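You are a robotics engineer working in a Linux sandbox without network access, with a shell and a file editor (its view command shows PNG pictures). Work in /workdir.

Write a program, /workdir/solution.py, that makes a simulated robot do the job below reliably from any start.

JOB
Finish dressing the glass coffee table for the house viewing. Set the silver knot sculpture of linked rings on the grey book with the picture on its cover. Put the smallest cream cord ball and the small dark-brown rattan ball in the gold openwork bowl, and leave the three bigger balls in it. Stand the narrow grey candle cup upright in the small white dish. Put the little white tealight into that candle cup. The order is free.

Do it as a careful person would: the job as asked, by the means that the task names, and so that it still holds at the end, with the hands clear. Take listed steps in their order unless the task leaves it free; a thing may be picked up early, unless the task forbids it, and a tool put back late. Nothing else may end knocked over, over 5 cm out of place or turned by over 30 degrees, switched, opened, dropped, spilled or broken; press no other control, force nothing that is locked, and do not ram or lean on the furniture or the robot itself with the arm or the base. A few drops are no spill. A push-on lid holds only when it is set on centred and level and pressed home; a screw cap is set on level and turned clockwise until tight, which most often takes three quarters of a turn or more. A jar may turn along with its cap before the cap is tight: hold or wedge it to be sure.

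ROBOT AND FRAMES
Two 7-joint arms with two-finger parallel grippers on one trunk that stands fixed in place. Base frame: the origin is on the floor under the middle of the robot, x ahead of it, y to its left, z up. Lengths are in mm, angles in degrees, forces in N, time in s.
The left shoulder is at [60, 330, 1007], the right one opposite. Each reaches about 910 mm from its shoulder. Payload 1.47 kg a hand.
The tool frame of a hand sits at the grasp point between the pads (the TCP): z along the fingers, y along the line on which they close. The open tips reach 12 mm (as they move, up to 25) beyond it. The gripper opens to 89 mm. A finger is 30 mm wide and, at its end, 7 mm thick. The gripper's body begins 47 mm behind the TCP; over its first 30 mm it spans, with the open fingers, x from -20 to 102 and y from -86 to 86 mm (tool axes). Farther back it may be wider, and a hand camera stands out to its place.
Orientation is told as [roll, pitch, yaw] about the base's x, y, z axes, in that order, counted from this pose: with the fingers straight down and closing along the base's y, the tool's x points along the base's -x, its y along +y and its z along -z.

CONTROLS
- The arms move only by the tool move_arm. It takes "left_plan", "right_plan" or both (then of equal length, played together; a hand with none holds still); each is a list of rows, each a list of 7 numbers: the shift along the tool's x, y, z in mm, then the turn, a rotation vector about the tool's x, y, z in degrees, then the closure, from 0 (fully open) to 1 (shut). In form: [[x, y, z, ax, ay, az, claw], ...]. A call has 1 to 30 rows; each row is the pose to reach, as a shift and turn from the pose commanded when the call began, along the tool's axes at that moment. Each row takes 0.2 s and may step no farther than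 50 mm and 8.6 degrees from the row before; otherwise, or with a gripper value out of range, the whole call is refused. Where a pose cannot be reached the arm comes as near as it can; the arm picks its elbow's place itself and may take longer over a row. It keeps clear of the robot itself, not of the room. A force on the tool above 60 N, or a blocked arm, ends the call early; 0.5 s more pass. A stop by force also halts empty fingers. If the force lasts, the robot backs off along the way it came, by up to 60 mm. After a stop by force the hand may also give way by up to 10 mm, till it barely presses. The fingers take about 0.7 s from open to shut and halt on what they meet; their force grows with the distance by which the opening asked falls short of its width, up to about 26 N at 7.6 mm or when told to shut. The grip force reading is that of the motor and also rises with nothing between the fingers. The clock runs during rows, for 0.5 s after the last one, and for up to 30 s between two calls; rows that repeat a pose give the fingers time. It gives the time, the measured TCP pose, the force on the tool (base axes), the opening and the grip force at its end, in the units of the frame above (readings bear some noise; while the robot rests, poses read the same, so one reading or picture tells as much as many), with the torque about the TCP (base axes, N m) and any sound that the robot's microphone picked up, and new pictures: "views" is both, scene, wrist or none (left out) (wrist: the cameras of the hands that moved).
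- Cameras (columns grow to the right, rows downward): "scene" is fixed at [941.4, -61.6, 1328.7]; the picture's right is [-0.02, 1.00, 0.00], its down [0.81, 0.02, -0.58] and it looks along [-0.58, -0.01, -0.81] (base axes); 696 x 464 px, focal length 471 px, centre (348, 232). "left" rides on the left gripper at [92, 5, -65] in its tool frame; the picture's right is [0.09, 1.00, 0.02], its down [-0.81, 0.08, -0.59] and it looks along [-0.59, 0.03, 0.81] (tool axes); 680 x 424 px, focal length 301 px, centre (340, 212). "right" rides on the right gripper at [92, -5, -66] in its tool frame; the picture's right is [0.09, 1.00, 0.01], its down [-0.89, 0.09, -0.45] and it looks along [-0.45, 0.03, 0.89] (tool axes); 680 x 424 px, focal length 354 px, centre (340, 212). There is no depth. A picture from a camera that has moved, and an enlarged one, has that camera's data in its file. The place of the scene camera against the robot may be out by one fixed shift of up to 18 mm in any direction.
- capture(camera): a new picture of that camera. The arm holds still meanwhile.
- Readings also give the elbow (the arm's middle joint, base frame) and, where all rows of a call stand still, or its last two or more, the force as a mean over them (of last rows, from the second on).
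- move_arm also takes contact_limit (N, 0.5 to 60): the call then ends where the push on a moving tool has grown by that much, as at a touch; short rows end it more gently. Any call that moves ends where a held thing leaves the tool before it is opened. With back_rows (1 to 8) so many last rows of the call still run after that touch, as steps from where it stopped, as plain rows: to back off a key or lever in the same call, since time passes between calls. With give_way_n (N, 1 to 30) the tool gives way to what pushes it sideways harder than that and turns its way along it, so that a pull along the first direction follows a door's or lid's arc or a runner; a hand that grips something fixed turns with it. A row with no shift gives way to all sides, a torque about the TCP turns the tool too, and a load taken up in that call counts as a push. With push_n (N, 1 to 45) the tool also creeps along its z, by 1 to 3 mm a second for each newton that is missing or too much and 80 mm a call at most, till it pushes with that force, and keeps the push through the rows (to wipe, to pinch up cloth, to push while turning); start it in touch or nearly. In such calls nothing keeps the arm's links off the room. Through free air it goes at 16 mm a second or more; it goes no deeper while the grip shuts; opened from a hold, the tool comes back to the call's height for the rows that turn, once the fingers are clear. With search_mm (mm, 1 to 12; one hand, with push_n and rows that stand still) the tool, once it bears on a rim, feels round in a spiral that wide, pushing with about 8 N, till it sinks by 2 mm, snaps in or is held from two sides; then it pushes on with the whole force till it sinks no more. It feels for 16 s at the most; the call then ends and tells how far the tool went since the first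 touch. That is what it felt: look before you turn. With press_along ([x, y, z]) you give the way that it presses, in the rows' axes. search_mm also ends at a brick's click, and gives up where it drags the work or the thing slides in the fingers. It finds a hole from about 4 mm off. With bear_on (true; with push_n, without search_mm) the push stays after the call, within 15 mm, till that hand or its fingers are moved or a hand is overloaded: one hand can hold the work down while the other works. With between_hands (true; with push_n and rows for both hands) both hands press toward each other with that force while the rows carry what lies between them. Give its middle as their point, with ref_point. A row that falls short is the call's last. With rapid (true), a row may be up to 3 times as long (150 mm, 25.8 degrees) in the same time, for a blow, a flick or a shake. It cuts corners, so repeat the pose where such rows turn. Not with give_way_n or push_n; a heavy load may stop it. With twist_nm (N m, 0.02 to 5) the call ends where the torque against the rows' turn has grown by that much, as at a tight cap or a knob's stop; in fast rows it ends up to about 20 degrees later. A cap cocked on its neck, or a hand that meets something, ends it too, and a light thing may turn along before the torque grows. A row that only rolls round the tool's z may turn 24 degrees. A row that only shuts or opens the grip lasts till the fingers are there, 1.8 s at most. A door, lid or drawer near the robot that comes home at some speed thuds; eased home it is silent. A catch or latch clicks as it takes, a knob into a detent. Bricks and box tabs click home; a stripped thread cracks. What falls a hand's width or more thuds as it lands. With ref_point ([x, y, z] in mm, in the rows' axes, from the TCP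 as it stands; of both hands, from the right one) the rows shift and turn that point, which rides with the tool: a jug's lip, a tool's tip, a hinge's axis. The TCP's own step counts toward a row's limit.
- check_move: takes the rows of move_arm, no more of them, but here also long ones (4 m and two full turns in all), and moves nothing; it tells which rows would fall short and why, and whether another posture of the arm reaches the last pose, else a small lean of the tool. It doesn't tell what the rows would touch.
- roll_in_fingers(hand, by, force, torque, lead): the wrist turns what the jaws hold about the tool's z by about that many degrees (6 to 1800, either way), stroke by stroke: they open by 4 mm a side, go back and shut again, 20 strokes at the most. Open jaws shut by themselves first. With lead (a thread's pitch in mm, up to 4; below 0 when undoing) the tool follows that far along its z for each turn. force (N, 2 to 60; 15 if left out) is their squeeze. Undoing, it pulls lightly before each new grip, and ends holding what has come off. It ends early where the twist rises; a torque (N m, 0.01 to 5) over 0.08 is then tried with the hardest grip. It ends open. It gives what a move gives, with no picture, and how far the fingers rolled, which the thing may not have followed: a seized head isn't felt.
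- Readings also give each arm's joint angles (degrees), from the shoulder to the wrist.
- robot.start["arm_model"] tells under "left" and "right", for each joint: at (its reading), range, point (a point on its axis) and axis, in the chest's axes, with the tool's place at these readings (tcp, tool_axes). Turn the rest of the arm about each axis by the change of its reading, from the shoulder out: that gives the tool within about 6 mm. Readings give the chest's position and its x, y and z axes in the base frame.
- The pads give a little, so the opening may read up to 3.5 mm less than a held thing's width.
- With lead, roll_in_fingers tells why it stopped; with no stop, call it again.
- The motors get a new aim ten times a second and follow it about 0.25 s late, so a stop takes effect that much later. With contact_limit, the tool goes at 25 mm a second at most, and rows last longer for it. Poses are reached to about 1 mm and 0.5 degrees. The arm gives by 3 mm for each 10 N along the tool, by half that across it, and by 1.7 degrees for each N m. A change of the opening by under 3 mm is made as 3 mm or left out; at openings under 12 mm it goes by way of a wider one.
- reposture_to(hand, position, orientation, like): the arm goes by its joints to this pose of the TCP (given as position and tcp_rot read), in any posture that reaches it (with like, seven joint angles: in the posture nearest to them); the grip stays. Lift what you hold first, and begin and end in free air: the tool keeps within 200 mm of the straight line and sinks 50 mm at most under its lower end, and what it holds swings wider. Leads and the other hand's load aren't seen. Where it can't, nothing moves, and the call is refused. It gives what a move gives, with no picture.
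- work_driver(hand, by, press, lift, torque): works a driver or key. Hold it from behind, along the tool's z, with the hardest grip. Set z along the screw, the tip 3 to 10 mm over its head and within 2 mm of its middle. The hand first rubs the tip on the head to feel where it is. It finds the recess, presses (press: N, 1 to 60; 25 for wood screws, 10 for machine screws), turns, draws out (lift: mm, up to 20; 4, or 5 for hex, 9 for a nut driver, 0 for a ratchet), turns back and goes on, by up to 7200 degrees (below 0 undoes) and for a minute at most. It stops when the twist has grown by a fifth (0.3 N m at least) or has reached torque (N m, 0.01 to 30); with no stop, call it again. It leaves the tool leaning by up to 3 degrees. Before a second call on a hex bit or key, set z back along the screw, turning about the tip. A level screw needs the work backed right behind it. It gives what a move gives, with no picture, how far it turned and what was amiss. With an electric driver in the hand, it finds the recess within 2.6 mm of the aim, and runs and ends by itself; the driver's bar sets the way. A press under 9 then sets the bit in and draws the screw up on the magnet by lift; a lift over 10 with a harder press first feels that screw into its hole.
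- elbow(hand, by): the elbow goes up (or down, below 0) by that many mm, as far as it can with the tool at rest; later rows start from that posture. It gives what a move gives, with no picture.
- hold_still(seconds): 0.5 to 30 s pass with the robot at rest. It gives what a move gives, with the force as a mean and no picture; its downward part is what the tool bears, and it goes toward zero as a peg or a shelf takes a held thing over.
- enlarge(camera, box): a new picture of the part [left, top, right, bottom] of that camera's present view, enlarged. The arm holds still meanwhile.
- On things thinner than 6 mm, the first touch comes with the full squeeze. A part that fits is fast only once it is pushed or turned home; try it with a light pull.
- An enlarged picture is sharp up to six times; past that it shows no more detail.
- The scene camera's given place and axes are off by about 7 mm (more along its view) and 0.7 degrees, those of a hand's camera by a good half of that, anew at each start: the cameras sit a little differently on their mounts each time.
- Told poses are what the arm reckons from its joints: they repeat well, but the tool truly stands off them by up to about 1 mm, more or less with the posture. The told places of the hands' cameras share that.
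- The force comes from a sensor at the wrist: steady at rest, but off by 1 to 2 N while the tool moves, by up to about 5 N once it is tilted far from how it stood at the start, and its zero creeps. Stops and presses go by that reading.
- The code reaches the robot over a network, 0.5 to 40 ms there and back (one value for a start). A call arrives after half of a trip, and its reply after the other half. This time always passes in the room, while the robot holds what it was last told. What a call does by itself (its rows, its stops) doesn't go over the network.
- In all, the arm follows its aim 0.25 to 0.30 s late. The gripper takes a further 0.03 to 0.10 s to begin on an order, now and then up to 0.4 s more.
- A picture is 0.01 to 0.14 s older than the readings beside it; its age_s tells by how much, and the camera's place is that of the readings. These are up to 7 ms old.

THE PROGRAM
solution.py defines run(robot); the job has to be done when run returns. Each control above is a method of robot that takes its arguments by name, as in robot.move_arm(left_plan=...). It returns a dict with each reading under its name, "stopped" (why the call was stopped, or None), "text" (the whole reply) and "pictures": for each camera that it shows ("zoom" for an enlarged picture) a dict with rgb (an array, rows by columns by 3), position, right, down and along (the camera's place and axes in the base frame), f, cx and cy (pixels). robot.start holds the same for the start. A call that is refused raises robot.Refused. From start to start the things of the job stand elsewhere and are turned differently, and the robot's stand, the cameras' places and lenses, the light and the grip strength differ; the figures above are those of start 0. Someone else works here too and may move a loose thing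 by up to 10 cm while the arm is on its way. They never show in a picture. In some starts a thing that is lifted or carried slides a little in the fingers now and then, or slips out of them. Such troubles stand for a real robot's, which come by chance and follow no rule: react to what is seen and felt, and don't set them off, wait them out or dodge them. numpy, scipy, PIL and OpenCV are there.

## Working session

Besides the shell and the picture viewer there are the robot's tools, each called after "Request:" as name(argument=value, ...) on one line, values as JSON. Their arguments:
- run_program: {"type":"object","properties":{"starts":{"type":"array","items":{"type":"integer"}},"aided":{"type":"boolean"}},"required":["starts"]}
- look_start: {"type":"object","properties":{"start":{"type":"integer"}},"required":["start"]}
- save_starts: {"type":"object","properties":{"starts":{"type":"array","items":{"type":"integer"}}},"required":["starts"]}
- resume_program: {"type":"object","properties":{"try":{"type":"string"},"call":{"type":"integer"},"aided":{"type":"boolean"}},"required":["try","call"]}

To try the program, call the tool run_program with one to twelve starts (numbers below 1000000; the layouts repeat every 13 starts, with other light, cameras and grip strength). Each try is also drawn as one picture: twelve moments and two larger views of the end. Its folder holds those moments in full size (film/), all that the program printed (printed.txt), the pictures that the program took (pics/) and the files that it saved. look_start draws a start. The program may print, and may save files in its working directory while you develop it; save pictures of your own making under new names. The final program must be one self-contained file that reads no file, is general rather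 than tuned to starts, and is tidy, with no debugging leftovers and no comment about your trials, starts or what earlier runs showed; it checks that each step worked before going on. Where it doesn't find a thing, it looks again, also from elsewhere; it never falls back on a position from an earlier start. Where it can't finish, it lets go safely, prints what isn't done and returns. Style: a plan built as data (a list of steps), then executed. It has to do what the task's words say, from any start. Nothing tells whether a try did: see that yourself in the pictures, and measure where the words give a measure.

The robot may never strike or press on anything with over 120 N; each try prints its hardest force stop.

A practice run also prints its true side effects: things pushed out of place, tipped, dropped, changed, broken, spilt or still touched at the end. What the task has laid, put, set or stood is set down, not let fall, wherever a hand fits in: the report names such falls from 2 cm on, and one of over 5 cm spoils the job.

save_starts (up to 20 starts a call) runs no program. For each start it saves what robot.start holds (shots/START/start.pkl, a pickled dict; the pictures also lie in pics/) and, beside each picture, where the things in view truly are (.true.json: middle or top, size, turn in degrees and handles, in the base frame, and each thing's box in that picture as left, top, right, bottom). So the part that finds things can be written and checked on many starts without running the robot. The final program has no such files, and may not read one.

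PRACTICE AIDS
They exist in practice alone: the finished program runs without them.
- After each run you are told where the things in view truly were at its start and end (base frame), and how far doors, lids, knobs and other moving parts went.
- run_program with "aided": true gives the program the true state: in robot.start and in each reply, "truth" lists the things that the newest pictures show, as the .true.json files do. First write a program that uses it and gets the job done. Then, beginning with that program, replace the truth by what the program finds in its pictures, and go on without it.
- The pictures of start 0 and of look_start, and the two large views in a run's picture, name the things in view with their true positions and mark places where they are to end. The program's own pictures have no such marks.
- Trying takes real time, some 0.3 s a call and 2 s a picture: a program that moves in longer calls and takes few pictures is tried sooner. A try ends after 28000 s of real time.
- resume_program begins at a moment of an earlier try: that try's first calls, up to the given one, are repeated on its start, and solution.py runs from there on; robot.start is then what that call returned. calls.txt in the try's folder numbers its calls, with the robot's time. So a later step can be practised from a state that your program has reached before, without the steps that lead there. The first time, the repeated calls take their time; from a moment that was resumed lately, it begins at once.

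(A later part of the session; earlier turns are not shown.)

```bash
cd /workdir && ls && wc -l src/*.py && cat src/00_head.py src/10_view.py src/20_shape.py
```

```text
dev
pics
runs
shots
solution.py
src
start0
   74 src/00_head.py
  146 src/10_view.py
  194 src/20_shape.py
  144 src/30_find.py
  123 src/40_arm.py
  135 src/50_room.py
  130 src/60_plan.py
  225 src/70_job.py
 1171 total
"""Dress the glass coffee table: knot on the book, small balls in the bowl, cup in the dish, tealight in the cup.

Things are found by matching the outlines of simple shape models against the edges in the hand
cameras' pictures. Lengths are in mm, angles in degrees, all in the base frame.
"""
import copy
import itertools
from dataclasses import dataclass, field, replace
from typing import Callable, NamedTuple

import cv2
import numpy as np
from scipy import ndimage
from scipy.optimize import least_squares
from scipy.spatial.transform import Rotation

HANDS = ("left", "right")
SIDE = {"left": 1.0, "right": -1.0}
UP = np.array([0.0, 0.0, 1.0])
FINGERS_DOWN = np.diag([-1.0, 1.0, -1.0])
FULL_OPENING = 89.0
CHEST_FRONT = 168.0
PARKED = np.array([400.0, 480.0, 760.0])


# ---------------------------------------------------------------- geometry

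def unit(v):
    return v / np.maximum(np.linalg.norm(v, axis=-1, keepdims=True), 1e-9)


def turn(axes, angles):
    return Rotation.from_euler(axes, angles, degrees=True).as_matrix()


def heading(v):
    return np.degrees(np.arctan2(v[..., 1], v[..., 0]))


def direction(yaw):
    return np.array([np.cos(np.radians(yaw)), np.sin(np.radians(yaw)), 0.0])


def wrapped(angle):
    return (angle + 180.0) % 360.0 - 180.0


def flat_distance(a, b):
    return float(np.hypot(a[0] - b[0], a[1] - b[1]))


def tip_reach(opening):
    """How far the fingertips stand beyond the TCP: they swing on 55 mm links."""
    return float(np.sqrt(55.0 ** 2 - (opening / 2 - 9.5) ** 2) - 30.2)


def mirrored(blocks):
    """The points of each block of x, y and z values, on both sides of the tool."""
    return [np.array(list(itertools.product(*block))) * [1, side, 1] for block in blocks for side in (1, -1)]


def finger_blocks(opening):
    tip, pad = tip_reach(opening), opening / 2
    return mirrored([((-15, 0, 15), (pad, pad + 7), (tip - 12, tip)),
                     ((-15, 0, 15), (pad, pad + 13), (tip - 45, tip - 14)),
                     ((-12, 12), (pad, pad + 42), (-75, tip - 45)),
                     ((-20, 20), (0, 50), (-75, -47))])


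def hand_points(opening):
    """Points all over the fingers, the camera and the body of a hand, in the tool's frame."""
    return np.concatenate(finger_blocks(opening) + mirrored([((50, 80, 105), (8, 25), (-47,)),
                                                             ((-60,), (18,), (-85, -120)),
                                                             ((-35, 110), (45,), (-80, -140))]))


# ---------------------------------------------------------------- pictures

class View:
    """One picture of a hand camera, with the pose of the hand and the camera's mount error."""

    def __init__(self, picture, hand, pose, opening, mount):
        self.rgb = np.ascontiguousarray(picture["rgb"])
        self.hand, self.pose = hand, pose
        self.focal = picture["f"]
        self.middle = np.array([picture["cx"], picture["cy"]]) - 0.5
        self.told_eye = np.array(picture["position"], float)
        self.told_axes = np.column_stack([picture["right"], picture["down"], picture["along"]])
        self.set_mount(mount)
        self.clear = np.pad(np.ones(np.subtract(self.rgb.shape[:2], 12), bool), 6)
        for block in finger_blocks(opening):
            self._cover(self.project(pose[0] + block @ pose[1].T))
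        # Log brightness and two colour differences: in these, shade only adds an offset.
        red, green, blue = np.moveaxis(np.log(self.rgb.astype(np.float32) + 20.0), -1, 0)
        self.tones = np.dstack([(red + green + blue) / 3, red - blue, (red + blue) / 2 - green])

    def set_mount(self, mount):
        self.eye = self.told_eye + self.told_axes @ mount[:3]
        self.axes = self.told_axes @ Rotation.from_rotvec(mount[3:], degrees=True).as_matrix()

    def project(self, points):
        local = (points - self.eye) @ self.axes
        return local[..., :2] / np.maximum(local[..., 2:], 1.0) * self.focal + self.middle

    def pixels_per_mm(self, place):
        return self.focal / max(np.linalg.norm(place - self.eye), 60.0)

    def rays(self, pixels):
        flat = (pixels - self.middle) / self.focal
        return unit(np.concatenate([flat, np.ones_like(flat[..., :1])], -1) @ self.axes.T)

    def outline(self, points, tangents, radii):
        """Pixels and edge normals of the outline of tubes (of sharp edges, where the radius is 0)."""
        local = np.moveaxis((points - self.eye) @ self.axes, -1, 0).astype(np.float32, order="C")
        tx, ty, tz = np.moveaxis(tangents @ self.axes, -1, 0).astype(np.float32, order="C")
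        distance = np.sqrt((local * local).sum(0))
        sx, sy, sz = sight = local / distance
        side = np.stack([ty * sz - tz * sy, tz * sx - tx * sz, tx * sy - ty * sx])
        sine = np.clip(radii.astype(np.float32) / distance, -0.9, 0.9)
        normal = side * np.sqrt((1 - sine * sine) / ((side * side).sum(0) + 1e-9)) - sight * sine
        local += normal * (sine * distance)
        pixels = local[:2] * (self.focal / np.maximum(local[2], 1e-3))
        normal = normal[:2] / np.sqrt(normal[0] ** 2 + normal[1] ** 2 + 1e-9)
        return np.moveaxis(pixels, 0, -1) + self.middle.astype(np.float32), np.moveaxis(normal, 0, -1)

    def cells(self, pixels):
        """Rows and columns of the pixels; those outside land on the border, which is never clear."""
        height, width = self.rgb.shape[:2]
        return (np.clip(pixels[..., 1] + 0.5, 0, height - 1).astype(np.intp),
                np.clip(pixels[..., 0] + 0.5, 0, width - 1).astype(np.intp))

    def _cover(self, pixels):
        hull = cv2.convexHull(np.clip(np.rint(pixels), -5000, 5000).astype(np.int32))
        covered = cv2.fillConvexPoly(np.zeros(self.clear.shape, np.uint8), hull, 1)
        self.clear = self.clear & (cv2.dilate(covered, np.ones((13, 13), np.uint8)) == 0)
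        self._edges = {}

    def without(self, thing):
        """The same view, blind where the thing is."""
        view = copy.copy(self)
        view._cover(thing.outline(self)[0])
        return view

    def edges(self, blur):
        """Per pixel the edge normal as a doubled-angle vector: of length near 1 on a clear edge, else near 0."""
        if blur not in self._edges:
            tones = cv2.GaussianBlur(self.tones, (0, 0), max(0.7, 0.4 * blur))
            gx, gy = (cv2.Scharr(tones, cv2.CV_32F, *order, scale=1 / 32) for order in ((1, 0), (0, 1)))
            tensor = np.dstack([(gx * gx - gy * gy).sum(-1), (2 * gx * gy).sum(-1), (gx * gx + gy * gy).sum(-1)])
            tensor *= self.clear[..., None] / np.sqrt(tensor[..., 2:] + 1e-4)
            tensor = cv2.GaussianBlur(tensor, (0, 0), blur)
            self._edges[blur] = tensor[..., :2] / (tensor[..., 2:] + 0.012 / np.sqrt(blur, dtype=np.float32))
        return self._edges[blur]

    def nearest_edges(self, pixels, normals, reach):
        """Shift along each normal to the most likely edge within reach (pixels), and how far that edge is trusted."""
        steps = np.arange(-np.ceil(reach) - 2, np.ceil(reach) + 2.1, 0.5)
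        line = pixels[:, None] + normals[:, None] * steps[:, None]
        along = normals[:, None, ::-1] * [1, -1]
        profile = np.mean([cv2.remap(self.tones, (line + k * along).astype(np.float32), None, cv2.INTER_LINEAR,
                                     borderMode=cv2.BORDER_REPLICATE) for k in (-2, -1, 0, 1, 2)], 0)
        slope = 2 * np.linalg.norm(ndimage.gaussian_filter1d(profile, 1.2, axis=1, order=1), axis=2)
        before, here, after = slope[:, :-2], slope[:, 1:-1], slope[:, 2:]
        merit = (here >= before) * (here > after) * here / (here + 0.04) * np.exp(-(steps[1:-1] / reach) ** 2)
        pick = np.arange(len(pixels)), merit.argmax(1)
        bend = np.minimum(before[pick] - 2 * here[pick] + after[pick], -1e-9)
        shift = steps[1:-1][pick[1]] + np.clip(0.25 * (before[pick] - after[pick]) / bend, -0.25, 0.25)
        return shift, merit[pick] * self.clear[self.cells(pixels)]


def ray_gaps(first, second, pixels_first, pixels_second):
    """For matched pixels of two views: by how many pixels their rays miss each other, and where they meet."""
    a, b = first.rays(pixels_first), second.rays(pixels_second)
    base = second.eye - first.eye
    across = np.cross(a, b)
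    sine = np.maximum(np.linalg.norm(across, axis=1), 1e-6)
    depth_a = (np.cross(base, b) * across).sum(1) / sine ** 2
    spread = np.hypot(np.linalg.norm(np.cross(base, a), axis=1), np.linalg.norm(np.cross(base, b), axis=1))
    return across @ base / spread * first.focal, first.eye + a * depth_a[:, None]


def match_views(views):
    """Pairs of views with the pixels at which they show the same features."""
    sift = cv2.SIFT_create(nfeatures=1200, contrastThreshold=0.012, enable_precise_upscale=True)
    features = []
    for view in views:
        keys, descriptors = sift.detectAndCompute(cv2.cvtColor(view.rgb, cv2.COLOR_RGB2GRAY), view.clear.astype(np.uint8))
        if len(keys) > 1:
            features.append((view, np.array([key.pt for key in keys]), unit(descriptors)))
    pairs = []
    for (first, at_first, look_first), (second, at_second, look_second) in itertools.combinations(features, 2):
        if np.linalg.norm(first.eye - second.eye) < 60:
            continue
        unlike = 1 - look_first @ look_second.T
        best, runner_up = np.partition(unlike, 1, axis=1)[:, :2].T
        distinct = best < 0.6 * runner_up
        a, b = at_first[distinct], at_second[unlike.argmin(1)[distinct]]
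        gaps, points = ray_gaps(first, second, a, b)
        good = (np.abs(gaps) < 9) & (points[:, 2] > -80) & (points[:, 2] < 620)
        if good.sum() >= 8:
            pairs.append((first, second, a[good], b[good]))
    return pairs


def calibrate(views):
    """Find each hand camera's mount error, so that rays to shared features meet; also gives these features in space."""
    pairs = match_views(views)
    expected = np.tile([4.0, 4.0, 4.0, 0.4, 0.4, 0.4], 2)

    def misfit(values):
        for view in views:
            view.set_mount(values.reshape(2, 6)[HANDS.index(view.hand)])
        return np.concatenate([ray_gaps(*pair)[0] for pair in pairs] + [0.3 * values / expected] * 20)

    values = np.zeros(12)
    for tolerance in (2.0, 0.6):
        values = least_squares(misfit, values, loss="cauchy", f_scale=tolerance, x_scale=expected, max_nfev=12).x
    misfit(values)
    cloud = [points[np.abs(gaps) < 1.2] for gaps, points in (ray_gaps(*pair) for pair in pairs)]
    return dict(zip(HANDS, values.reshape(2, 6))), np.concatenate(cloud + [np.zeros((0, 3))])


# ---------------------------------------------------------------- shapes

@dataclass(frozen=True)
class Shape:
    """Samples of the lines that outline a thing; one with a facing shows only from that side."""
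    points: np.ndarray
    tangents: np.ndarray
    radii: np.ndarray
    facing: np.ndarray

    def __add__(self, other):
        return Shape(*(np.concatenate(pair) for pair in zip(vars(self).values(), vars(other).values())))

    def thinned(self, count):
        picks = np.unique(np.linspace(0, len(self.points), count, endpoint=False).astype(int))
        return Shape(*(values[picks] for values in vars(self).values()))


def oval(centre, first, second, count, tube=0.0, outward=False):
    angles = np.linspace(0, 2 * np.pi, count, endpoint=False)[:, None]
    spokes = np.cos(angles) * first + np.sin(angles) * second
    return Shape(spokes + centre, unit(np.cos(angles) * second - np.sin(angles) * first),
                 np.full(count, tube), unit(spokes) * outward)


def circle(radius, height, count, **more):
    return oval(UP * height, [radius, 0, 0], [0, radius, 0], count, **more)


def sphere(radius, centre=0 * UP):
    return oval(centre, [1e-3, 0, 0], [0, 1e-3, 0], 40, radius)


def line(start, end, count, tube=0.0):
    points = np.linspace(start, end, 2 * count + 1)[1::2]
    return Shape(points, np.tile(unit(np.subtract(end, start)), (count, 1)), np.full(count, tube), 0 * points)


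def flanks(radius, height, count):
    return line(0 * UP, height * UP, count, radius) + line(0 * UP, height * UP, count, -radius)


def rectangle(left, right, near, far, count):
    corners = [[left, near, 0.0], [right, near, 0.0], [right, far, 0.0], [left, far, 0.0]]
    return joined(line(corners[k - 1], corners[k], count) for k in range(4))


def joined(shapes):
    first, *rest = shapes
    return sum(rest, first)


def tube_oval(centre, first, second, count, tube):
    return oval(centre, first, second, count, tube) + oval(centre, first, second, count, -tube)


KNOT_TUBE = 10.2
KNOT_RINGS = np.array([  # centre and two half axes of each ring
    [[-61.8, 0.1, 11.4], [40.1, 2.3, -0.6], [-1.0, 34.4, 1.9]],
    [[-23.1, -0.9, 42.7], [13.5, 28.8, -1.5], [-10.0, 1.7, 30.6]],
    [[11.2, -0.8, 38.3], [-8.0, 23.9, 0.1], [4.1, -0.2, 24.4]],
    [[46.0, -0.9, 41.9], [32.6, 19.0, 15.0], [3.0, -11.3, 24.8]],
    [[61.6, -0.7, 10.9], [40.6, -0.5, 2.0], [0.3, 34.4, 1.8]]])


def knot_shape():
    """The outlines of the rings, without the stretches that lie under other rings."""
    shape = joined(tube_oval(*ring, 26, KNOT_TUBE) for ring in KNOT_RINGS)
    flank = shape.points + shape.radii[:, None] * unit(np.cross(shape.tangents, -UP))
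    apart = shape.points[None] - flank[:, None]
    covered = ((np.hypot(apart[..., 0], apart[..., 1]) < KNOT_TUBE - 2) & (apart[..., 2] > 0)).any(1)
    return Shape(*(values[~covered] for values in vars(shape).values()))


@dataclass(frozen=True, eq=False)
class Kind:
    """What one sort of thing looks like at its usual size, and how it is searched for."""
    name: str
    shape: Shape
    half: tuple          # half its length and width
    bottom: float
    top: float
    step: float          # mesh of the search grid
    enough: float        # the support from which it counts as found
    yaws: tuple = (0.0,)
    boxy: bool = False
    lumps: tuple = ()    # centres and radius of the spheres that make it up; with none it is a plain block


BOOK = Kind("grey book", rectangle(-120, 120, -93, 93, 12) + rectangle(-96, 96, -71, 38, 9)
            + line([-96, -27, 0.0], [96, -27, 0.0], 14), (120, 93), -22, 0, 8, 0.5, tuple(range(0, 360, 6)), True)
UNDER_BOOK = Kind("black book", rectangle(-145, 145, -115.5, 115.5, 16),
                  (145, 115.5), -36, 0, 5, 0.3, tuple(range(0, 180, 3)), True)
BIG_BALLS = np.array([49 * direction(yaw) + 73 * UP for yaw in (0, 120, 240)])
BOWL = Kind("bowl", circle(166, 134, 60, tube=-3.5) + joined(sphere(42.3, centre) for centre in BIG_BALLS),
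            (173, 173), 0, 139, 8, 0.25, tuple(range(0, 120, 10)), lumps=(BIG_BALLS, 42.3))
DISH = Kind("dish", circle(49.5, 22, 48), (50, 50), 0, 22, 5, 0.5)
CUP = Kind("candle cup", circle(31, 84, 28) + circle(27, 84, 28) + circle(29.3, 5, 20, outward=True) + flanks(30.3, 84, 7),
           (31, 31), 0, 84, 5, 0.42)
TEALIGHT = Kind("tealight", circle(17, 14.5, 32), (17.3, 17.3), 0, 15.4, 3.5, 0.5)
KNOT = Kind("knot", knot_shape(), (112, 46), 0, 84, 8, 0.27, tuple(range(0, 360, 10)), True,
            (joined(oval(*ring, 24) for ring in KNOT_RINGS).points, KNOT_TUBE))
RATTAN_BALL = Kind("rattan ball", sphere(31.5), (31.5, 31.5), -31, 31.5, 5, 0.4, lumps=(np.zeros((1, 3)), 31.5))
CORD_BALL = replace(RATTAN_BALL, name="cord ball", enough=0.33)
SMALL_BALLS = (RATTAN_BALL, CORD_BALL)
DISH_FLOOR = 7.5


def bowl_lining(offset):
    """Radii and heights of the surface that runs inside the bowl's wall at the given distance."""
    radii = np.linspace(0, 166, 30)
    slope = np.arctan(250 * radii / 166 ** 2)
    return radii - (offset + 4) * np.sin(slope), 9 + 125 * (radii / 166) ** 2 + (offset + 4) * np.cos(slope)


@dataclass(frozen=True, eq=False)
class Thing:
    """A thing of some kind at a pose and size, with how well the pictures bear that out."""
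    kind: Kind
    place: np.ndarray
    axes: np.ndarray = field(default_factory=lambda: np.eye(3))
    scale: np.ndarray = field(default_factory=lambda: np.ones(3))
    score: float = 0.0

    def point(self, local):
        return self.place + (self.scale * local) @ self.axes.T

    def outline(self, view):
        shape = self.kind.shape
        return view.outline(self.point(shape.points), shape.tangents @ self.axes.T, shape.radii * self.scale[1])

    def faces(self, view):
        shape = self.kind.shape
        return ((view.eye - self.point(shape.points)) * (shape.facing @ self.axes.T)).sum(1) >= 0

    def varied(self, change):
        """Shifted by change[:3], turned by change[3:6], grown by change[6] percent and stretched by change[7:]."""
        return replace(self, place=self.place + change[:3], scale=self.scale * (1 + (change[6] + change[7:]) / 100),
                       axes=Rotation.from_rotvec(change[3:6], degrees=True).as_matrix() @ self.axes)

    def gap(self, points):
        """Level distance of points from the thing's footprint; below 0 inside it."""
        local = np.abs((points - self.middle) @ turn("z", self.yaw))[..., :2]
        if not self.kind.boxy:
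            return np.linalg.norm(local, axis=-1) - self.radius
        beyond = local - self.scale[:2] * self.kind.half
        return np.linalg.norm(np.maximum(beyond, 0), axis=-1) + np.minimum(beyond.max(-1), 0)

    def distance(self, points):
        """Distance of points from the thing and from all that is under it; below 0 inside."""
        gap, above = self.gap(points), points[..., 2] - self.top
        distance = block = np.hypot(np.maximum(gap, 0), np.maximum(above, 0)) + np.minimum(np.maximum(gap, above), 0)
        if self.kind.lumps:
            centres, radius = self.kind.lumps
            apart = points[block < 20][:, None] - self.point(centres)
            apart[..., 2] = np.maximum(apart[..., 2], 0)
            distance = block.copy()
            distance[block < 20] = np.linalg.norm(apart, axis=-1).min(1) - radius * self.scale[0]
        if self.kind is BOWL:
            spoke = gap + self.radius
            wall = self.bottom + self.scale[2] * np.interp(spoke / self.scale[0], *bowl_lining(0))
            distance = np.minimum(distance, np.maximum(block, (points[..., 2] - wall) / np.hypot(1, spoke / 110)))
        return distance

    def carried(self, start, end):
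        """Where the thing is once the hand that holds it has gone from one pose to another."""
        rotation = end.axes @ start.axes.T
        return replace(self, place=end.position + rotation @ (self.place - start.position), axes=rotation @ self.axes)

    @property
    def middle(self):
        return self.point(UP * (self.kind.bottom + self.kind.top) / 2)

    @property
    def radius(self):
        return float(self.kind.half[0] * self.scale[0])

    @property
    def top(self):
        return float(self.place[2] + self.kind.top * self.scale[2])

    @property
    def bottom(self):
        return float(self.place[2] + self.kind.bottom * self.scale[2])

    @property
    def yaw(self):
        return heading(self.axes[:, 0])

    @property
    def tilt(self):
        return float(np.degrees(np.arccos(np.clip(self.axes[2, 2], -1, 1))))
```

```bash
cd /workdir && cat src/30_find.py src/40_arm.py
```

```text
# ---------------------------------------------------------------- finding things

def support(views, thing, places, slack, samples=1000):
    """How well edges follow the thing's outline to within the slack, were it at each of the places (1 at best)."""
    shape = thing.kind.shape.thinned(samples)
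    offsets, tangents, facing = (v @ thing.axes.T for v in (thing.scale * shape.points, shape.tangents, shape.facing))
    extent = np.linalg.norm(offsets, axis=1).max() + np.abs(shape.radii).max()
    total, count = np.zeros(len(places)), np.zeros(len(places))
    for view in views:
        depth = np.maximum((places - view.eye) @ view.axes[:, 2], 1.0)[:, None]
        rows = np.flatnonzero((np.abs(view.project(places) - view.middle) < view.middle + extent * view.focal / depth).all(1))
        if not len(rows):
            continue
        wanted = slack * view.pixels_per_mm(places[rows].mean(0))
        edges = view.edges(min((1, 2, 3, 5, 8), key=lambda blur: abs(blur - wanted)))
        for part in np.array_split(rows, len(rows) * len(offsets) // 20000 + 1):
            pixels, normals = view.outline(places[part, None] + offsets, tangents, shape.radii * thing.scale[1])
            cells = view.cells(pixels)
            seen = view.clear[cells] & ((view.eye - places[part]) @ facing.T >= (offsets * facing).sum(1))
            edge, nx, ny = edges[cells], normals[..., 0], normals[..., 1]
            total[part] += ((edge[..., 0] * (nx * nx - ny * ny) + edge[..., 1] * (2 * nx * ny)) * seen).sum(1)
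            count[part] += seen.sum(1)
    return total / np.maximum(count, len(offsets) * (0.35 + 0.15 * len(views)))


def freedom(level=10.0, height=5.0, tilt=0.0, yaw=0.0, size=0.0, stretch=0.0):
    """How far a fit may change a thing, in the order of Thing.varied."""
    return np.array([level, level, height, tilt, tilt, yaw, size, stretch, stretch, stretch])


def refine(views, thing, limits, reach=5.0):
    """Pull the thing's outline onto the nearest edges."""
    free = np.flatnonzero(limits)
    stiffness = np.diag(1.0 / limits[free] ** 2)
    change = np.zeros(len(limits))
    views = [view for view in views if view.clear[view.cells(thing.outline(view)[0])].any()]
    for within in np.geomspace(reach, 1.5, 7):
        now = thing.varied(change)
        nudged = [thing.varied(change + 0.2 * np.eye(len(limits))[k]) for k in free]
        curvature, pull = stiffness.copy(), -stiffness @ change[free]
        for view in views:
            pixels, normals = now.outline(view)
            shift, trust = view.nearest_edges(pixels, normals, max(1.5, within * view.pixels_per_mm(now.place)))
            slopes = np.column_stack([((other.outline(view)[0] - pixels) * normals).sum(1) / 0.2 for other in nudged])
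            weighted = slopes * (0.5 * trust * now.faces(view))[:, None]
            curvature += weighted.T @ slopes
            pull += weighted.T @ shift
        change[free] += np.linalg.solve(curvature, pull)
    return thing.varied(change)


def scored(views, thing):
    return replace(thing, score=float(support(views, thing, thing.place[None], 1.0)[0]))


def polish(views, thing, limits):
    """Try places, yaws and sizes close by as well, since the nearest edges may be those of a texture or a gleam."""
    best = thing
    for step in (2.0, 1.0):
        places = grid(best.place, 2 * step, step, step * np.arange(-1, 2) if limits[2] else [0.0])
        yaws, sizes = (1.3 * step * np.arange(-1, 2) if limits[k] else [0.0] for k in (5, 6))
        variants = [best.varied(np.r_[np.zeros(5), yaw, size, np.zeros(3)]) for yaw in yaws for size in sizes]
        scores = np.array([support(views, variant, places, 0.6 * step, 130) for variant in variants])
        variant, place = np.unravel_index(scores.argmax(), scores.shape)
        best = replace(variants[variant], place=places[place])
    return max(thing, scored(views, refine(views, best, limits, 1.5)), key=lambda fit: fit.score)


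def grid(centre, reach, step, heights=(0.0,)):
    reach = np.broadcast_to(reach, 2)
    xs, ys = (step * np.arange(-(r // step), r // step + 1) for r in reach)
    return np.stack(np.meshgrid(xs, ys, heights), -1).reshape(-1, 3) + centre


def search(views, like, places, limits, attitudes=None, tries=5):
    """The best fits, best first, of a thing like this one at any of the places."""
    kind = like.kind
    if attitudes is None:
        attitudes = [turn("z", yaw) for yaw in kind.yaws]
    if not len(places):
        return []
    posed = [replace(like, axes=axes) for axes in attitudes]
    rough = np.array([support(views, thing, places, 0.55 * kind.step, 16) for thing in posed])
    promising = rough >= np.sort(rough, axis=None)[-min(rough.size, 300 + rough.size // 30)]
    scores = np.full(rough.shape, -1.0)
    for thing, row, picks in zip(posed, scores, promising):
        if picks.any():
            row[picks] = support(views, thing, places[picks], 0.45 * kind.step, 90)
    fits = []
    while len(fits) < tries and scores.max() > 0:
        attitude, index = np.unravel_index(scores.argmax(), scores.shape)
        fits.append(scored(views, refine(views, replace(posed[attitude], place=places[index]), limits, kind.step)))
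        alike = [np.trace(axes.T @ attitudes[attitude]) > 2.8 for axes in attitudes]
        scores[np.ix_(alike, np.linalg.norm(places - places[index], axis=1) < 2.6 * kind.step)] = -1.0
    return sorted(fits, key=lambda fit: -fit.score)


def distinct(fits, spacing):
    """The well supported fits that are not the same thing over again."""
    kept = []
    for fit in fits:
        if fit.score >= fit.kind.enough and all(np.linalg.norm(fit.place - other.place) > spacing for other in kept):
            kept.append(fit)
    return kept


def outside(places, things, margin=0.0):
    for thing in things:
        places = places[thing.gap(places) > margin]
    return places


def surface_look(views, ball):
    """How rough a ball's face is all over and in all directions, and how brown it is."""
    looks = []
    for view in views:
        rim, _ = ball.outline(view)
        patch = rim.mean(0) + (rim - rim.mean(0)) * np.array([0.3, 0.55, 0.75])[:, None, None]
        cells = view.cells(patch.reshape(-1, 2))
        seen = view.clear[cells]
        if seen.mean() > 0.5:
            blur = 0.6 * view.pixels_per_mm(ball.place)
            brightness = cv2.GaussianBlur(view.tones[..., 0], (0, 0), blur)
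            grain = np.sqrt(np.abs(cv2.cornerMinEigenVal(brightness, int(8 * blur) + 2))) * blur
            looks.append([np.percentile(grain[cells][seen], 25), np.median(view.tones[cells][seen, 1])])
    return np.median(looks, axis=0) if looks else np.zeros(2)


def find_book(views, cloud):
    """The lettering on the cover is the densest level patch of features at a coffee table's height."""
    cloud = cloud[cloud[:, 2] > 300]
    for _ in range(3):
        if len(cloud) < 5:
            break
        near = (np.abs(cloud[:, None] - cloud[None]) < [100, 100, 3]).all(2)
        patch = near[near.sum(1).argmax()]
        centre = np.median(cloud[patch], axis=0)
        fits = search(views, Thing(BOOK, centre), grid(centre, 120, BOOK.step), freedom(yaw=8, size=6, stretch=3))
        if distinct(fits, 0):
            return fits[0]
        cloud = cloud[~patch]
    return None


# ---------------------------------------------------------------- arms

class Setback(Exception):
    """Something did not go as planned, so the step has to start over."""


class Pose(NamedTuple):
    """Place and axes of the tool; also a stack of them."""
    position: np.ndarray
    axes: np.ndarray

    def shifted(self, by):
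        return Pose(self.position + by, self.axes)

    def at_height(self, height):
        return self.shifted((height - self.position[2]) * UP)


def hand_axes(angles):
    """Fingers down with the camera toward a bearing, then leaning out toward it, then leaning sideways."""
    return turn("ZYX", np.add(angles, [180, 0, 0])) @ FINGERS_DOWN


class Arm:
    """One arm with its gripper and its camera."""

    def __init__(self, robot, hand):
        self.robot, self.hand, self.reading = robot, hand, robot.start
        self.shoulder = np.array([60.0, 330.0 * SIDE[hand], 1007.0])
        self.mount = np.zeros(6)
        self.claw = 0.0
        self.load = None  # the thing in the fingers and the hand's pose, both as of the same moment

    @property
    def pose(self):
        return Pose(np.array(self.reading[f"{self.hand}_position"], float),
                    turn("xyz", self.reading[f"{self.hand}_tcp_rot"]) @ FINGERS_DOWN)

    @property
    def opening(self):
        return self.reading[f"{self.hand}_width"]

    @property
    def held(self):
        return self.load and self.load[0].carried(self.load[1], self.pose)

    @held.setter
    def held(self, thing):
        self.load = thing and (thing, self.pose)

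    @property
    def is_gripping(self):
        return self.opening > max(FULL_OPENING * (1 - self.claw) + 1.5, 8)

    def azimuth(self, position):
        return heading(position - self.shoulder)

    def spin(self, pose):
        """How far the hand is rolled from its natural posture, in which the camera is on the far side."""
        return wrapped(heading(pose.axes[..., 0]) - self.azimuth(pose.position))

    def spare_reach(self, pose):
        """By how much the wrist stays within the stretch of the arm and ahead of the robot's chest."""
        fingers = pose.axes[..., 2]
        flange = pose.position - 247.0 * fingers - self.shoulder
        stretch = np.hypot((flange * fingers).sum(-1), np.linalg.norm(np.cross(flange, fingers), axis=-1) - 76.0)
        return np.minimum(648.0 - stretch, flange[..., 0] - 150.0 - 60.0 * np.maximum(fingers[..., 0], 0))

    def natural(self, position, spin=0.0, lean=0.0):
        return Pose(np.array(position, float), hand_axes([self.azimuth(position) + spin, lean, 0.0]))

    def path(self, start, end, pace):
        """Poses along a straight line, on which the hand never rolls through the wrist's stop."""
        first, last = (np.array([self.azimuth(pose.position) + self.spin(pose),
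                                 *Rotation.from_matrix(pose.axes @ FINGERS_DOWN).as_euler("ZYX", degrees=True)[1:]])
                       for pose in (start, end))
        count = int(max(np.linalg.norm(end.position - start.position) / pace, np.linalg.norm(last - first) / 6.5)) + 1
        return [Pose(start.position + part * (end.position - start.position), hand_axes(first + part * (last - first)))
                for part in np.arange(1, count + 1) / count]

    def play(self, rows, **options):
        plan = [[*map(float, row), self.claw] for row in rows]
        self.reading = self.robot.move_arm(**{f"{self.hand}_plan": plan}, **options)
        return self.reading["stopped"]

    def follow(self, waypoints, pace, **options):
        """Go through the waypoints at so many mm a row; tells why it stopped early, if it did."""
        poses = [pose for leg in zip([self.pose, *waypoints], waypoints) for pose in self.path(*leg, pace)]
        for first in range(0, len(poses), 24):
            position, axes = self.pose
            rows = [[*(pose.position - position) @ axes, *Rotation.from_matrix(axes.T @ pose.axes).as_rotvec(degrees=True)]
                    for pose in poses[first:first + 24]]
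            if self.play(rows, **options):
                break
        return self.reading["stopped"]

    def go(self, *waypoints, pace=45.0, **options):
        stopped = self.follow(waypoints, pace, **options)
        if stopped:
            raise Setback(f"the {self.hand} arm was stopped ({stopped})")

    def set_opening(self, opening):
        self.claw = float(np.clip(1 - opening / FULL_OPENING, 0, 1))
        self.play(np.zeros((2, 6)))

    def wait(self, seconds):
        self.reading = self.robot.hold_still(seconds=seconds)

    def look(self):
        self.wait(0.5)
        picture = self.robot.capture(camera=self.hand)["pictures"][self.hand]
        return View(picture, self.hand, self.pose, self.opening, self.mount)

    def park(self):
        """Out to the side and into the natural posture, from which the wrist can roll far either way."""
        position, axes = self.natural(PARKED * [1, SIDE[self.hand], 1])
        if np.linalg.norm(position - self.pose.position) > 5:
            self.reading = self.robot.reposture_to(
                hand=self.hand, position=position.tolist(),
                orientation=Rotation.from_matrix(axes @ FINGERS_DOWN).as_euler("xyz", degrees=True).tolist(),
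                like=[float(-SIDE[self.hand] * self.azimuth(position)), 50, 0, 100, 0, 40, 0])
```

```bash
cd /workdir && cat src/50_room.py src/60_plan.py
```

```text
# ---------------------------------------------------------------- what stands where

SURVEYED = (BOOK, UNDER_BOOK, BOWL, DISH, CUP, KNOT, TEALIGHT, RATTAN_BALL, CORD_BALL)
CARRIED = (CUP, KNOT, TEALIGHT, RATTAN_BALL, CORD_BALL)
AREA_MIDDLE, AREA_REACH = np.array([500.0, 0.0, 0.0]), (340, 620)


class Room:
    """The table's height and the things on it, as last seen."""

    def __init__(self):
        self.table = None
        self.things = {}
        self.footholds = []

    def __getitem__(self, kind):
        if kind not in self.things:
            raise Setback(f"the {kind.name} is not to be seen")
        return self.things[kind]

    def note(self, thing):
        self.things[thing.kind] = thing

    def others(self, kind):
        return [thing for thing in self.things.values() if thing.kind is not kind]

    def resting(self, thing, places):
        """Those of the places outside the bowl where the thing could be, each at the height that it would have there."""
        ground, free = np.full(len(places), self.table), np.ones(len(places), bool)
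        for other in self.others(thing.kind):
            gap = other.gap(places)
            if other.kind in (BOOK, UNDER_BOOK):
                ground[gap < 0] = np.maximum(ground[gap < 0], other.top)
            elif other.kind is DISH:
                ground[gap < -10] = other.bottom + DISH_FLOOR
            elif other.kind is BOWL:
                free &= gap > -60
            elif other.kind.half[1] > 0.95 * thing.kind.half[1]:
                free &= gap > 5
        return np.column_stack([places[:, :2], ground + thing.place[2] - thing.bottom])[free]

    def nesting(self, ball, places):
        """Those of the places inside the bowl, each at the height at which a ball let down there meets the bowl or a ball."""
        bowl = self[BOWL]
        places = places[bowl.gap(places) < -45]
        spokes = (bowl.gap(places) + bowl.radius) / bowl.scale[0]
        heights = bowl.bottom + bowl.scale[2] * np.interp(spokes, *bowl_lining(ball.radius / bowl.scale[0]))
        for other in self.others(ball.kind):
            if other.kind.lumps:
                centres, radius = other.kind.lumps
                for centre in other.point(centres):
                    rise = (radius * other.scale[0] + ball.radius) ** 2 - ((places - centre)[:, :2] ** 2).sum(1)
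                    heights[rise > 0] = np.maximum(heights[rise > 0], centre[2] + np.sqrt(rise[rise > 0]))
        return np.column_stack([places[:, :2], heights])[heights < bowl.top]

    def best_fit(self, like, views, places):
        """The thing at the likeliest of the places, or None. Its height and size take several views to tell."""
        kind, deep = like.kind, len(views) > 2
        limits = freedom(height=5 * deep, size=5 * deep, yaw=8 * (len(kind.yaws) > 1))
        fits = [fit for fit in search(views, like, places, limits) if fit.score >= kind.enough]
        if kind in SMALL_BALLS:
            looks = {fit: surface_look(views, fit) for fit in fits}
            fits = [fit for fit in fits if looks[fit][0] > 0.008]
            fits.sort(key=lambda fit: -fit.score - (kind is RATTAN_BALL) * looks[fit][1])
        return polish(views, fits[0], limits) if fits else None

    def find_near(self, like, views, reach):
        places = grid(like.place, reach, like.kind.step)
        if like.kind in SMALL_BALLS and lies_in_bowl(like, self[BOWL]):
            places = self.nesting(like, places)
        elif like.kind in CARRIED:
            places = self.resting(like, places)
        return self.best_fit(like, views, places)

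    def find_anywhere(self, kind, views, cloud):
        if kind is BOOK:
            return find_book(views, cloud)
        if kind is UNDER_BOOK:
            book = self[BOOK]
            size = book.scale[:2].mean()
            return self.find_near(Thing(kind, book.place + BOOK.bottom * size * UP, scale=np.full(3, size)), views, 60)
        like = Thing(kind, AREA_MIDDLE + (self.table - kind.bottom) * UP)
        places = grid(like.place, AREA_REACH, kind.step)
        found = self.best_fit(like, views, self.resting(like, places))
        if found is None and kind in SMALL_BALLS:
            return self.best_fit(like, views, self.nesting(like, places))
        return found

    def take_stock(self, views, cloud):
        """Find everything anew in views of the whole table."""
        for kind in SURVEYED:
            known = self.things.pop(kind, None)
            found = (known and self.find_near(known, views, 15)) or self.find_anywhere(kind, views, cloud)
            if found:
                self.note(found)
            if self.table is None:
                self.table = self[BOOK].top + (BOOK.bottom + UNDER_BOOK.bottom) * self[BOOK].scale[:2].mean()
        standing = [thing for thing in self.things.values() if abs(thing.bottom - self.table) < 12]
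        self.table = float(np.median([self.table] + [thing.bottom for thing in standing]))
        self.footholds += [thing.place[:2] for thing in standing]

    def way_stations(self, thing):
        """Free places, nearest first, on the grey book or between places where things have stood on the glass."""
        places = self.resting(thing, grid(thing.place, 400, 20))
        glass = cv2.convexHull(np.float32(self.footholds))
        on_glass = np.array([cv2.pointPolygonTest(glass, place[:2].tolist(), False) > 0 for place in places])
        on_book = self[BOOK].gap(places) < -thing.radius - 25
        others = self.others(thing.kind)
        places = np.concatenate([
            outside(places[on_glass], others, thing.radius + 15),
            outside(places[on_book], [other for other in others if other.top > self[BOOK].top], thing.radius + 15)])
        return places[np.argsort(np.linalg.norm(places - thing.place, axis=1))]

    def skyline(self, thing, end):
        """The height of the tallest thing beside the straight way of a thing to a place."""
        way = np.linspace(thing.place, end, 30)
        return max([self.table] + [other.top for other in self.others(thing.kind) if other.gap(way).min() < 150])


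def lies_in_bowl(ball, bowl):
    return bowl.gap(ball.place) < -40 and ball.bottom > bowl.bottom + 10


def stands_in_dish(cup, dish):
    return flat_distance(cup.place, dish.place) < 7 and cup.tilt < 6


def lies_in_cup(tealight, cup):
    return flat_distance(tealight.middle, cup.place) < 12


def sits_on_book(knot, book):
    return book.gap(knot.point(KNOT_RINGS[:, 0])).max() < -25


# ---------------------------------------------------------------- choosing grips and ways to set things down

BEARINGS = range(0, 360, 10)
ANY_WAY_UP = hand_axes(list(itertools.product(BEARINGS, range(-20, 31, 10), range(-20, 21, 10))))


class Hold(NamedTuple):
    """A way to hold a thing: the hand's pose or poses that give it, and how much against it there is."""
    pose: Pose
    width: float
    cost: float = 0.0
    good: bool = True    # else it serves only to fetch the thing nearer
    play: float = 22.0   # how much wider than the thing the fingers open

    @property
    def opening(self):
        return min(self.width + self.play, FULL_OPENING)


class Goal(NamedTuple):
    """Places at which a thing may be set down, each with a cost, and the yaws that it may have there."""
    places: np.ndarray
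    costs: np.ndarray = np.zeros(1)
    yaws: tuple = tuple(BEARINGS)


def ball_holds(ball):
    """In the middle of the pads; nearer their tips where the ball lies too far off for that."""
    for beyond, cost in ((5, 0), (9, 1), (13, 4), (18, 10), (22, 20), (26, 40)):
        yield Hold(Pose(ball.place - beyond * ANY_WAY_UP[..., 2], ANY_WAY_UP), 2 * ball.radius, cost, beyond < 15)


def cup_holds(cup):
    for lean in range(-10, 36, 5):
        axes = cup.axes @ hand_axes([(bearing, lean, 0) for bearing in BEARINGS])
        for beyond, cost in ((0, 0), (10, 4)):
            yield Hold(Pose(cup.point(60 * UP) - beyond * axes[..., 2], axes), 2 * cup.radius, cost)


def tealight_holds(tealight):
    """By its upper part, so that it hangs into the cup's mouth, which is too narrow for the fingers."""
    width = 2 * tealight.radius
    for lean in range(-10, 36, 5):
        axes = tealight.axes @ hand_axes([(bearing, lean, 0) for bearing in BEARINGS])
        tips = tealight.point(max(6.0, 2.5 + 15 * abs(np.sin(np.radians(lean)))) * UP)
        yield Hold(Pose(tips - tip_reach(width) * axes[..., 2], axes), width, good=abs(lean) <= 5)


def knot_holds(knot):
    """By the top of the middle ring, under which it hangs level; the pads lie along that ring's slant."""
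    for bearing, slant in ((110, -10), (290, 10)):
        for lean in (-10, 0, 10):
            axes = knot.axes @ hand_axes([(bearing, lean, slant)])
            top = knot.point(np.array([14.0, 3.5, 62.7]))
            yield Hold(Pose(top - 14 * axes[..., 2], axes), 2 * KNOT_TUBE * knot.scale[0], abs(lean) / 5, play=8)


def among_the_balls(room, ball):
    """The low places of the bowl, where the ball has no way to fall."""
    places = room.nesting(ball, grid(room[BOWL].place, 130, 4))
    places = places[np.argsort(places[:, 2])[:40]]
    return Goal(places, (places[:, 2] - places[0, 2]) / 2)


def middle_of_dish(room, cup):
    return Goal(room[DISH].point(DISH_FLOOR * UP)[None])


def mouth_of_cup(room, tealight):
    heights = np.arange(-8.0, 8.0)
    return Goal(room[CUP].point(CUP.top * UP) + heights[:, None] * UP, 3 * (heights - heights[0]))


def middle_of_book(room, knot):
    book = room[BOOK]
    return Goal(book.place[None], yaws=tuple(book.yaw + half + off for half in (0, 180) for off in range(-30, 31, 10)))


def handiest(arm, poses, costs, opening, obstacles, table):
    """Cost and pose of the best of the hand's poses; the cost is infinite if none is within reach and clear."""
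    spare, spin = arm.spare_reach(poses), np.abs(arm.spin(poses))
    lean = np.degrees(np.arccos(np.clip(-poses.axes[:, 2, 2], -1, 1)))
    costs = costs + (lean / 18) ** 2 + (spin / 70) ** 2 + np.maximum(15 - spare, 0) / 6
    rows = np.flatnonzero((spare > 1) & (spin < 130))
    best = np.inf, None
    for part in np.array_split(rows[np.argsort(costs[rows])], len(rows) // 300 + 1):
        if not len(part) or costs[part[0]] >= best[0]:
            break
        points = poses.position[part, None] + hand_points(opening) @ poses.axes[part].transpose(0, 2, 1)
        play = np.min([thing.distance(points).min(1) for thing in obstacles if thing.gap(poses.position[part]).min() < 180]
                      + [np.full(len(part), 12.0)], axis=0)
        clear = (play > 2) & (points[..., 2].min(1) > table + 1) & (points[..., 0].min(1) > CHEST_FRONT)
        total = np.where(clear, costs[part] + (12 - play) ** 2 / 20, np.inf)
        if total.min() < best[0]:
            row = part[total.argmin()]
            best = total.min(), Pose(poses.position[row], poses.axes[row])
    return best


def best_set_down(arm, room, thing, hold, goal):
    """Cost and pose of the hand in which it best lets go of the thing at the goal."""
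    if thing.kind in SMALL_BALLS:
        axes = ANY_WAY_UP
    else:
        axes = turn("z", np.array(goal.yaws)[:, None]) @ thing.axes.T @ hold.pose.axes
    offsets = axes @ ((thing.place - hold.pose.position) @ hold.pose.axes)
    poses = Pose((goal.places[:, None] - offsets).reshape(-1, 3), np.tile(axes, (len(goal.places), 1, 1)))
    opening = min(hold.width + 10, hold.opening)
    return handiest(arm, poses, np.repeat(goal.costs, len(axes)), opening, room.others(thing.kind), room.table)


def possible_holds(arm, room, thing, holds):
    for hold in holds(thing):
        cost, pose = handiest(arm, hold.pose, hold.cost, hold.opening, room.others(thing.kind), room.table)
        if pose:
            yield hold._replace(pose=pose, cost=cost)


def best_move(arms, room, thing, holds, goal, fussy=True):
    """The arm and the hold with which the thing is best brought to the goal in one go, or None."""
    options = [(arm, hold) for arm in arms for hold in possible_holds(arm, room, thing, holds) if hold.good or not fussy]
    least, best = np.inf, None
    for arm, hold in sorted(options, key=lambda option: option[1].cost):
        if hold.cost < least:
            cost = hold.cost + best_set_down(arm, room, thing, hold, goal)[0]
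            if cost < least:
                least, best = cost, (arm, hold)
    return best
```

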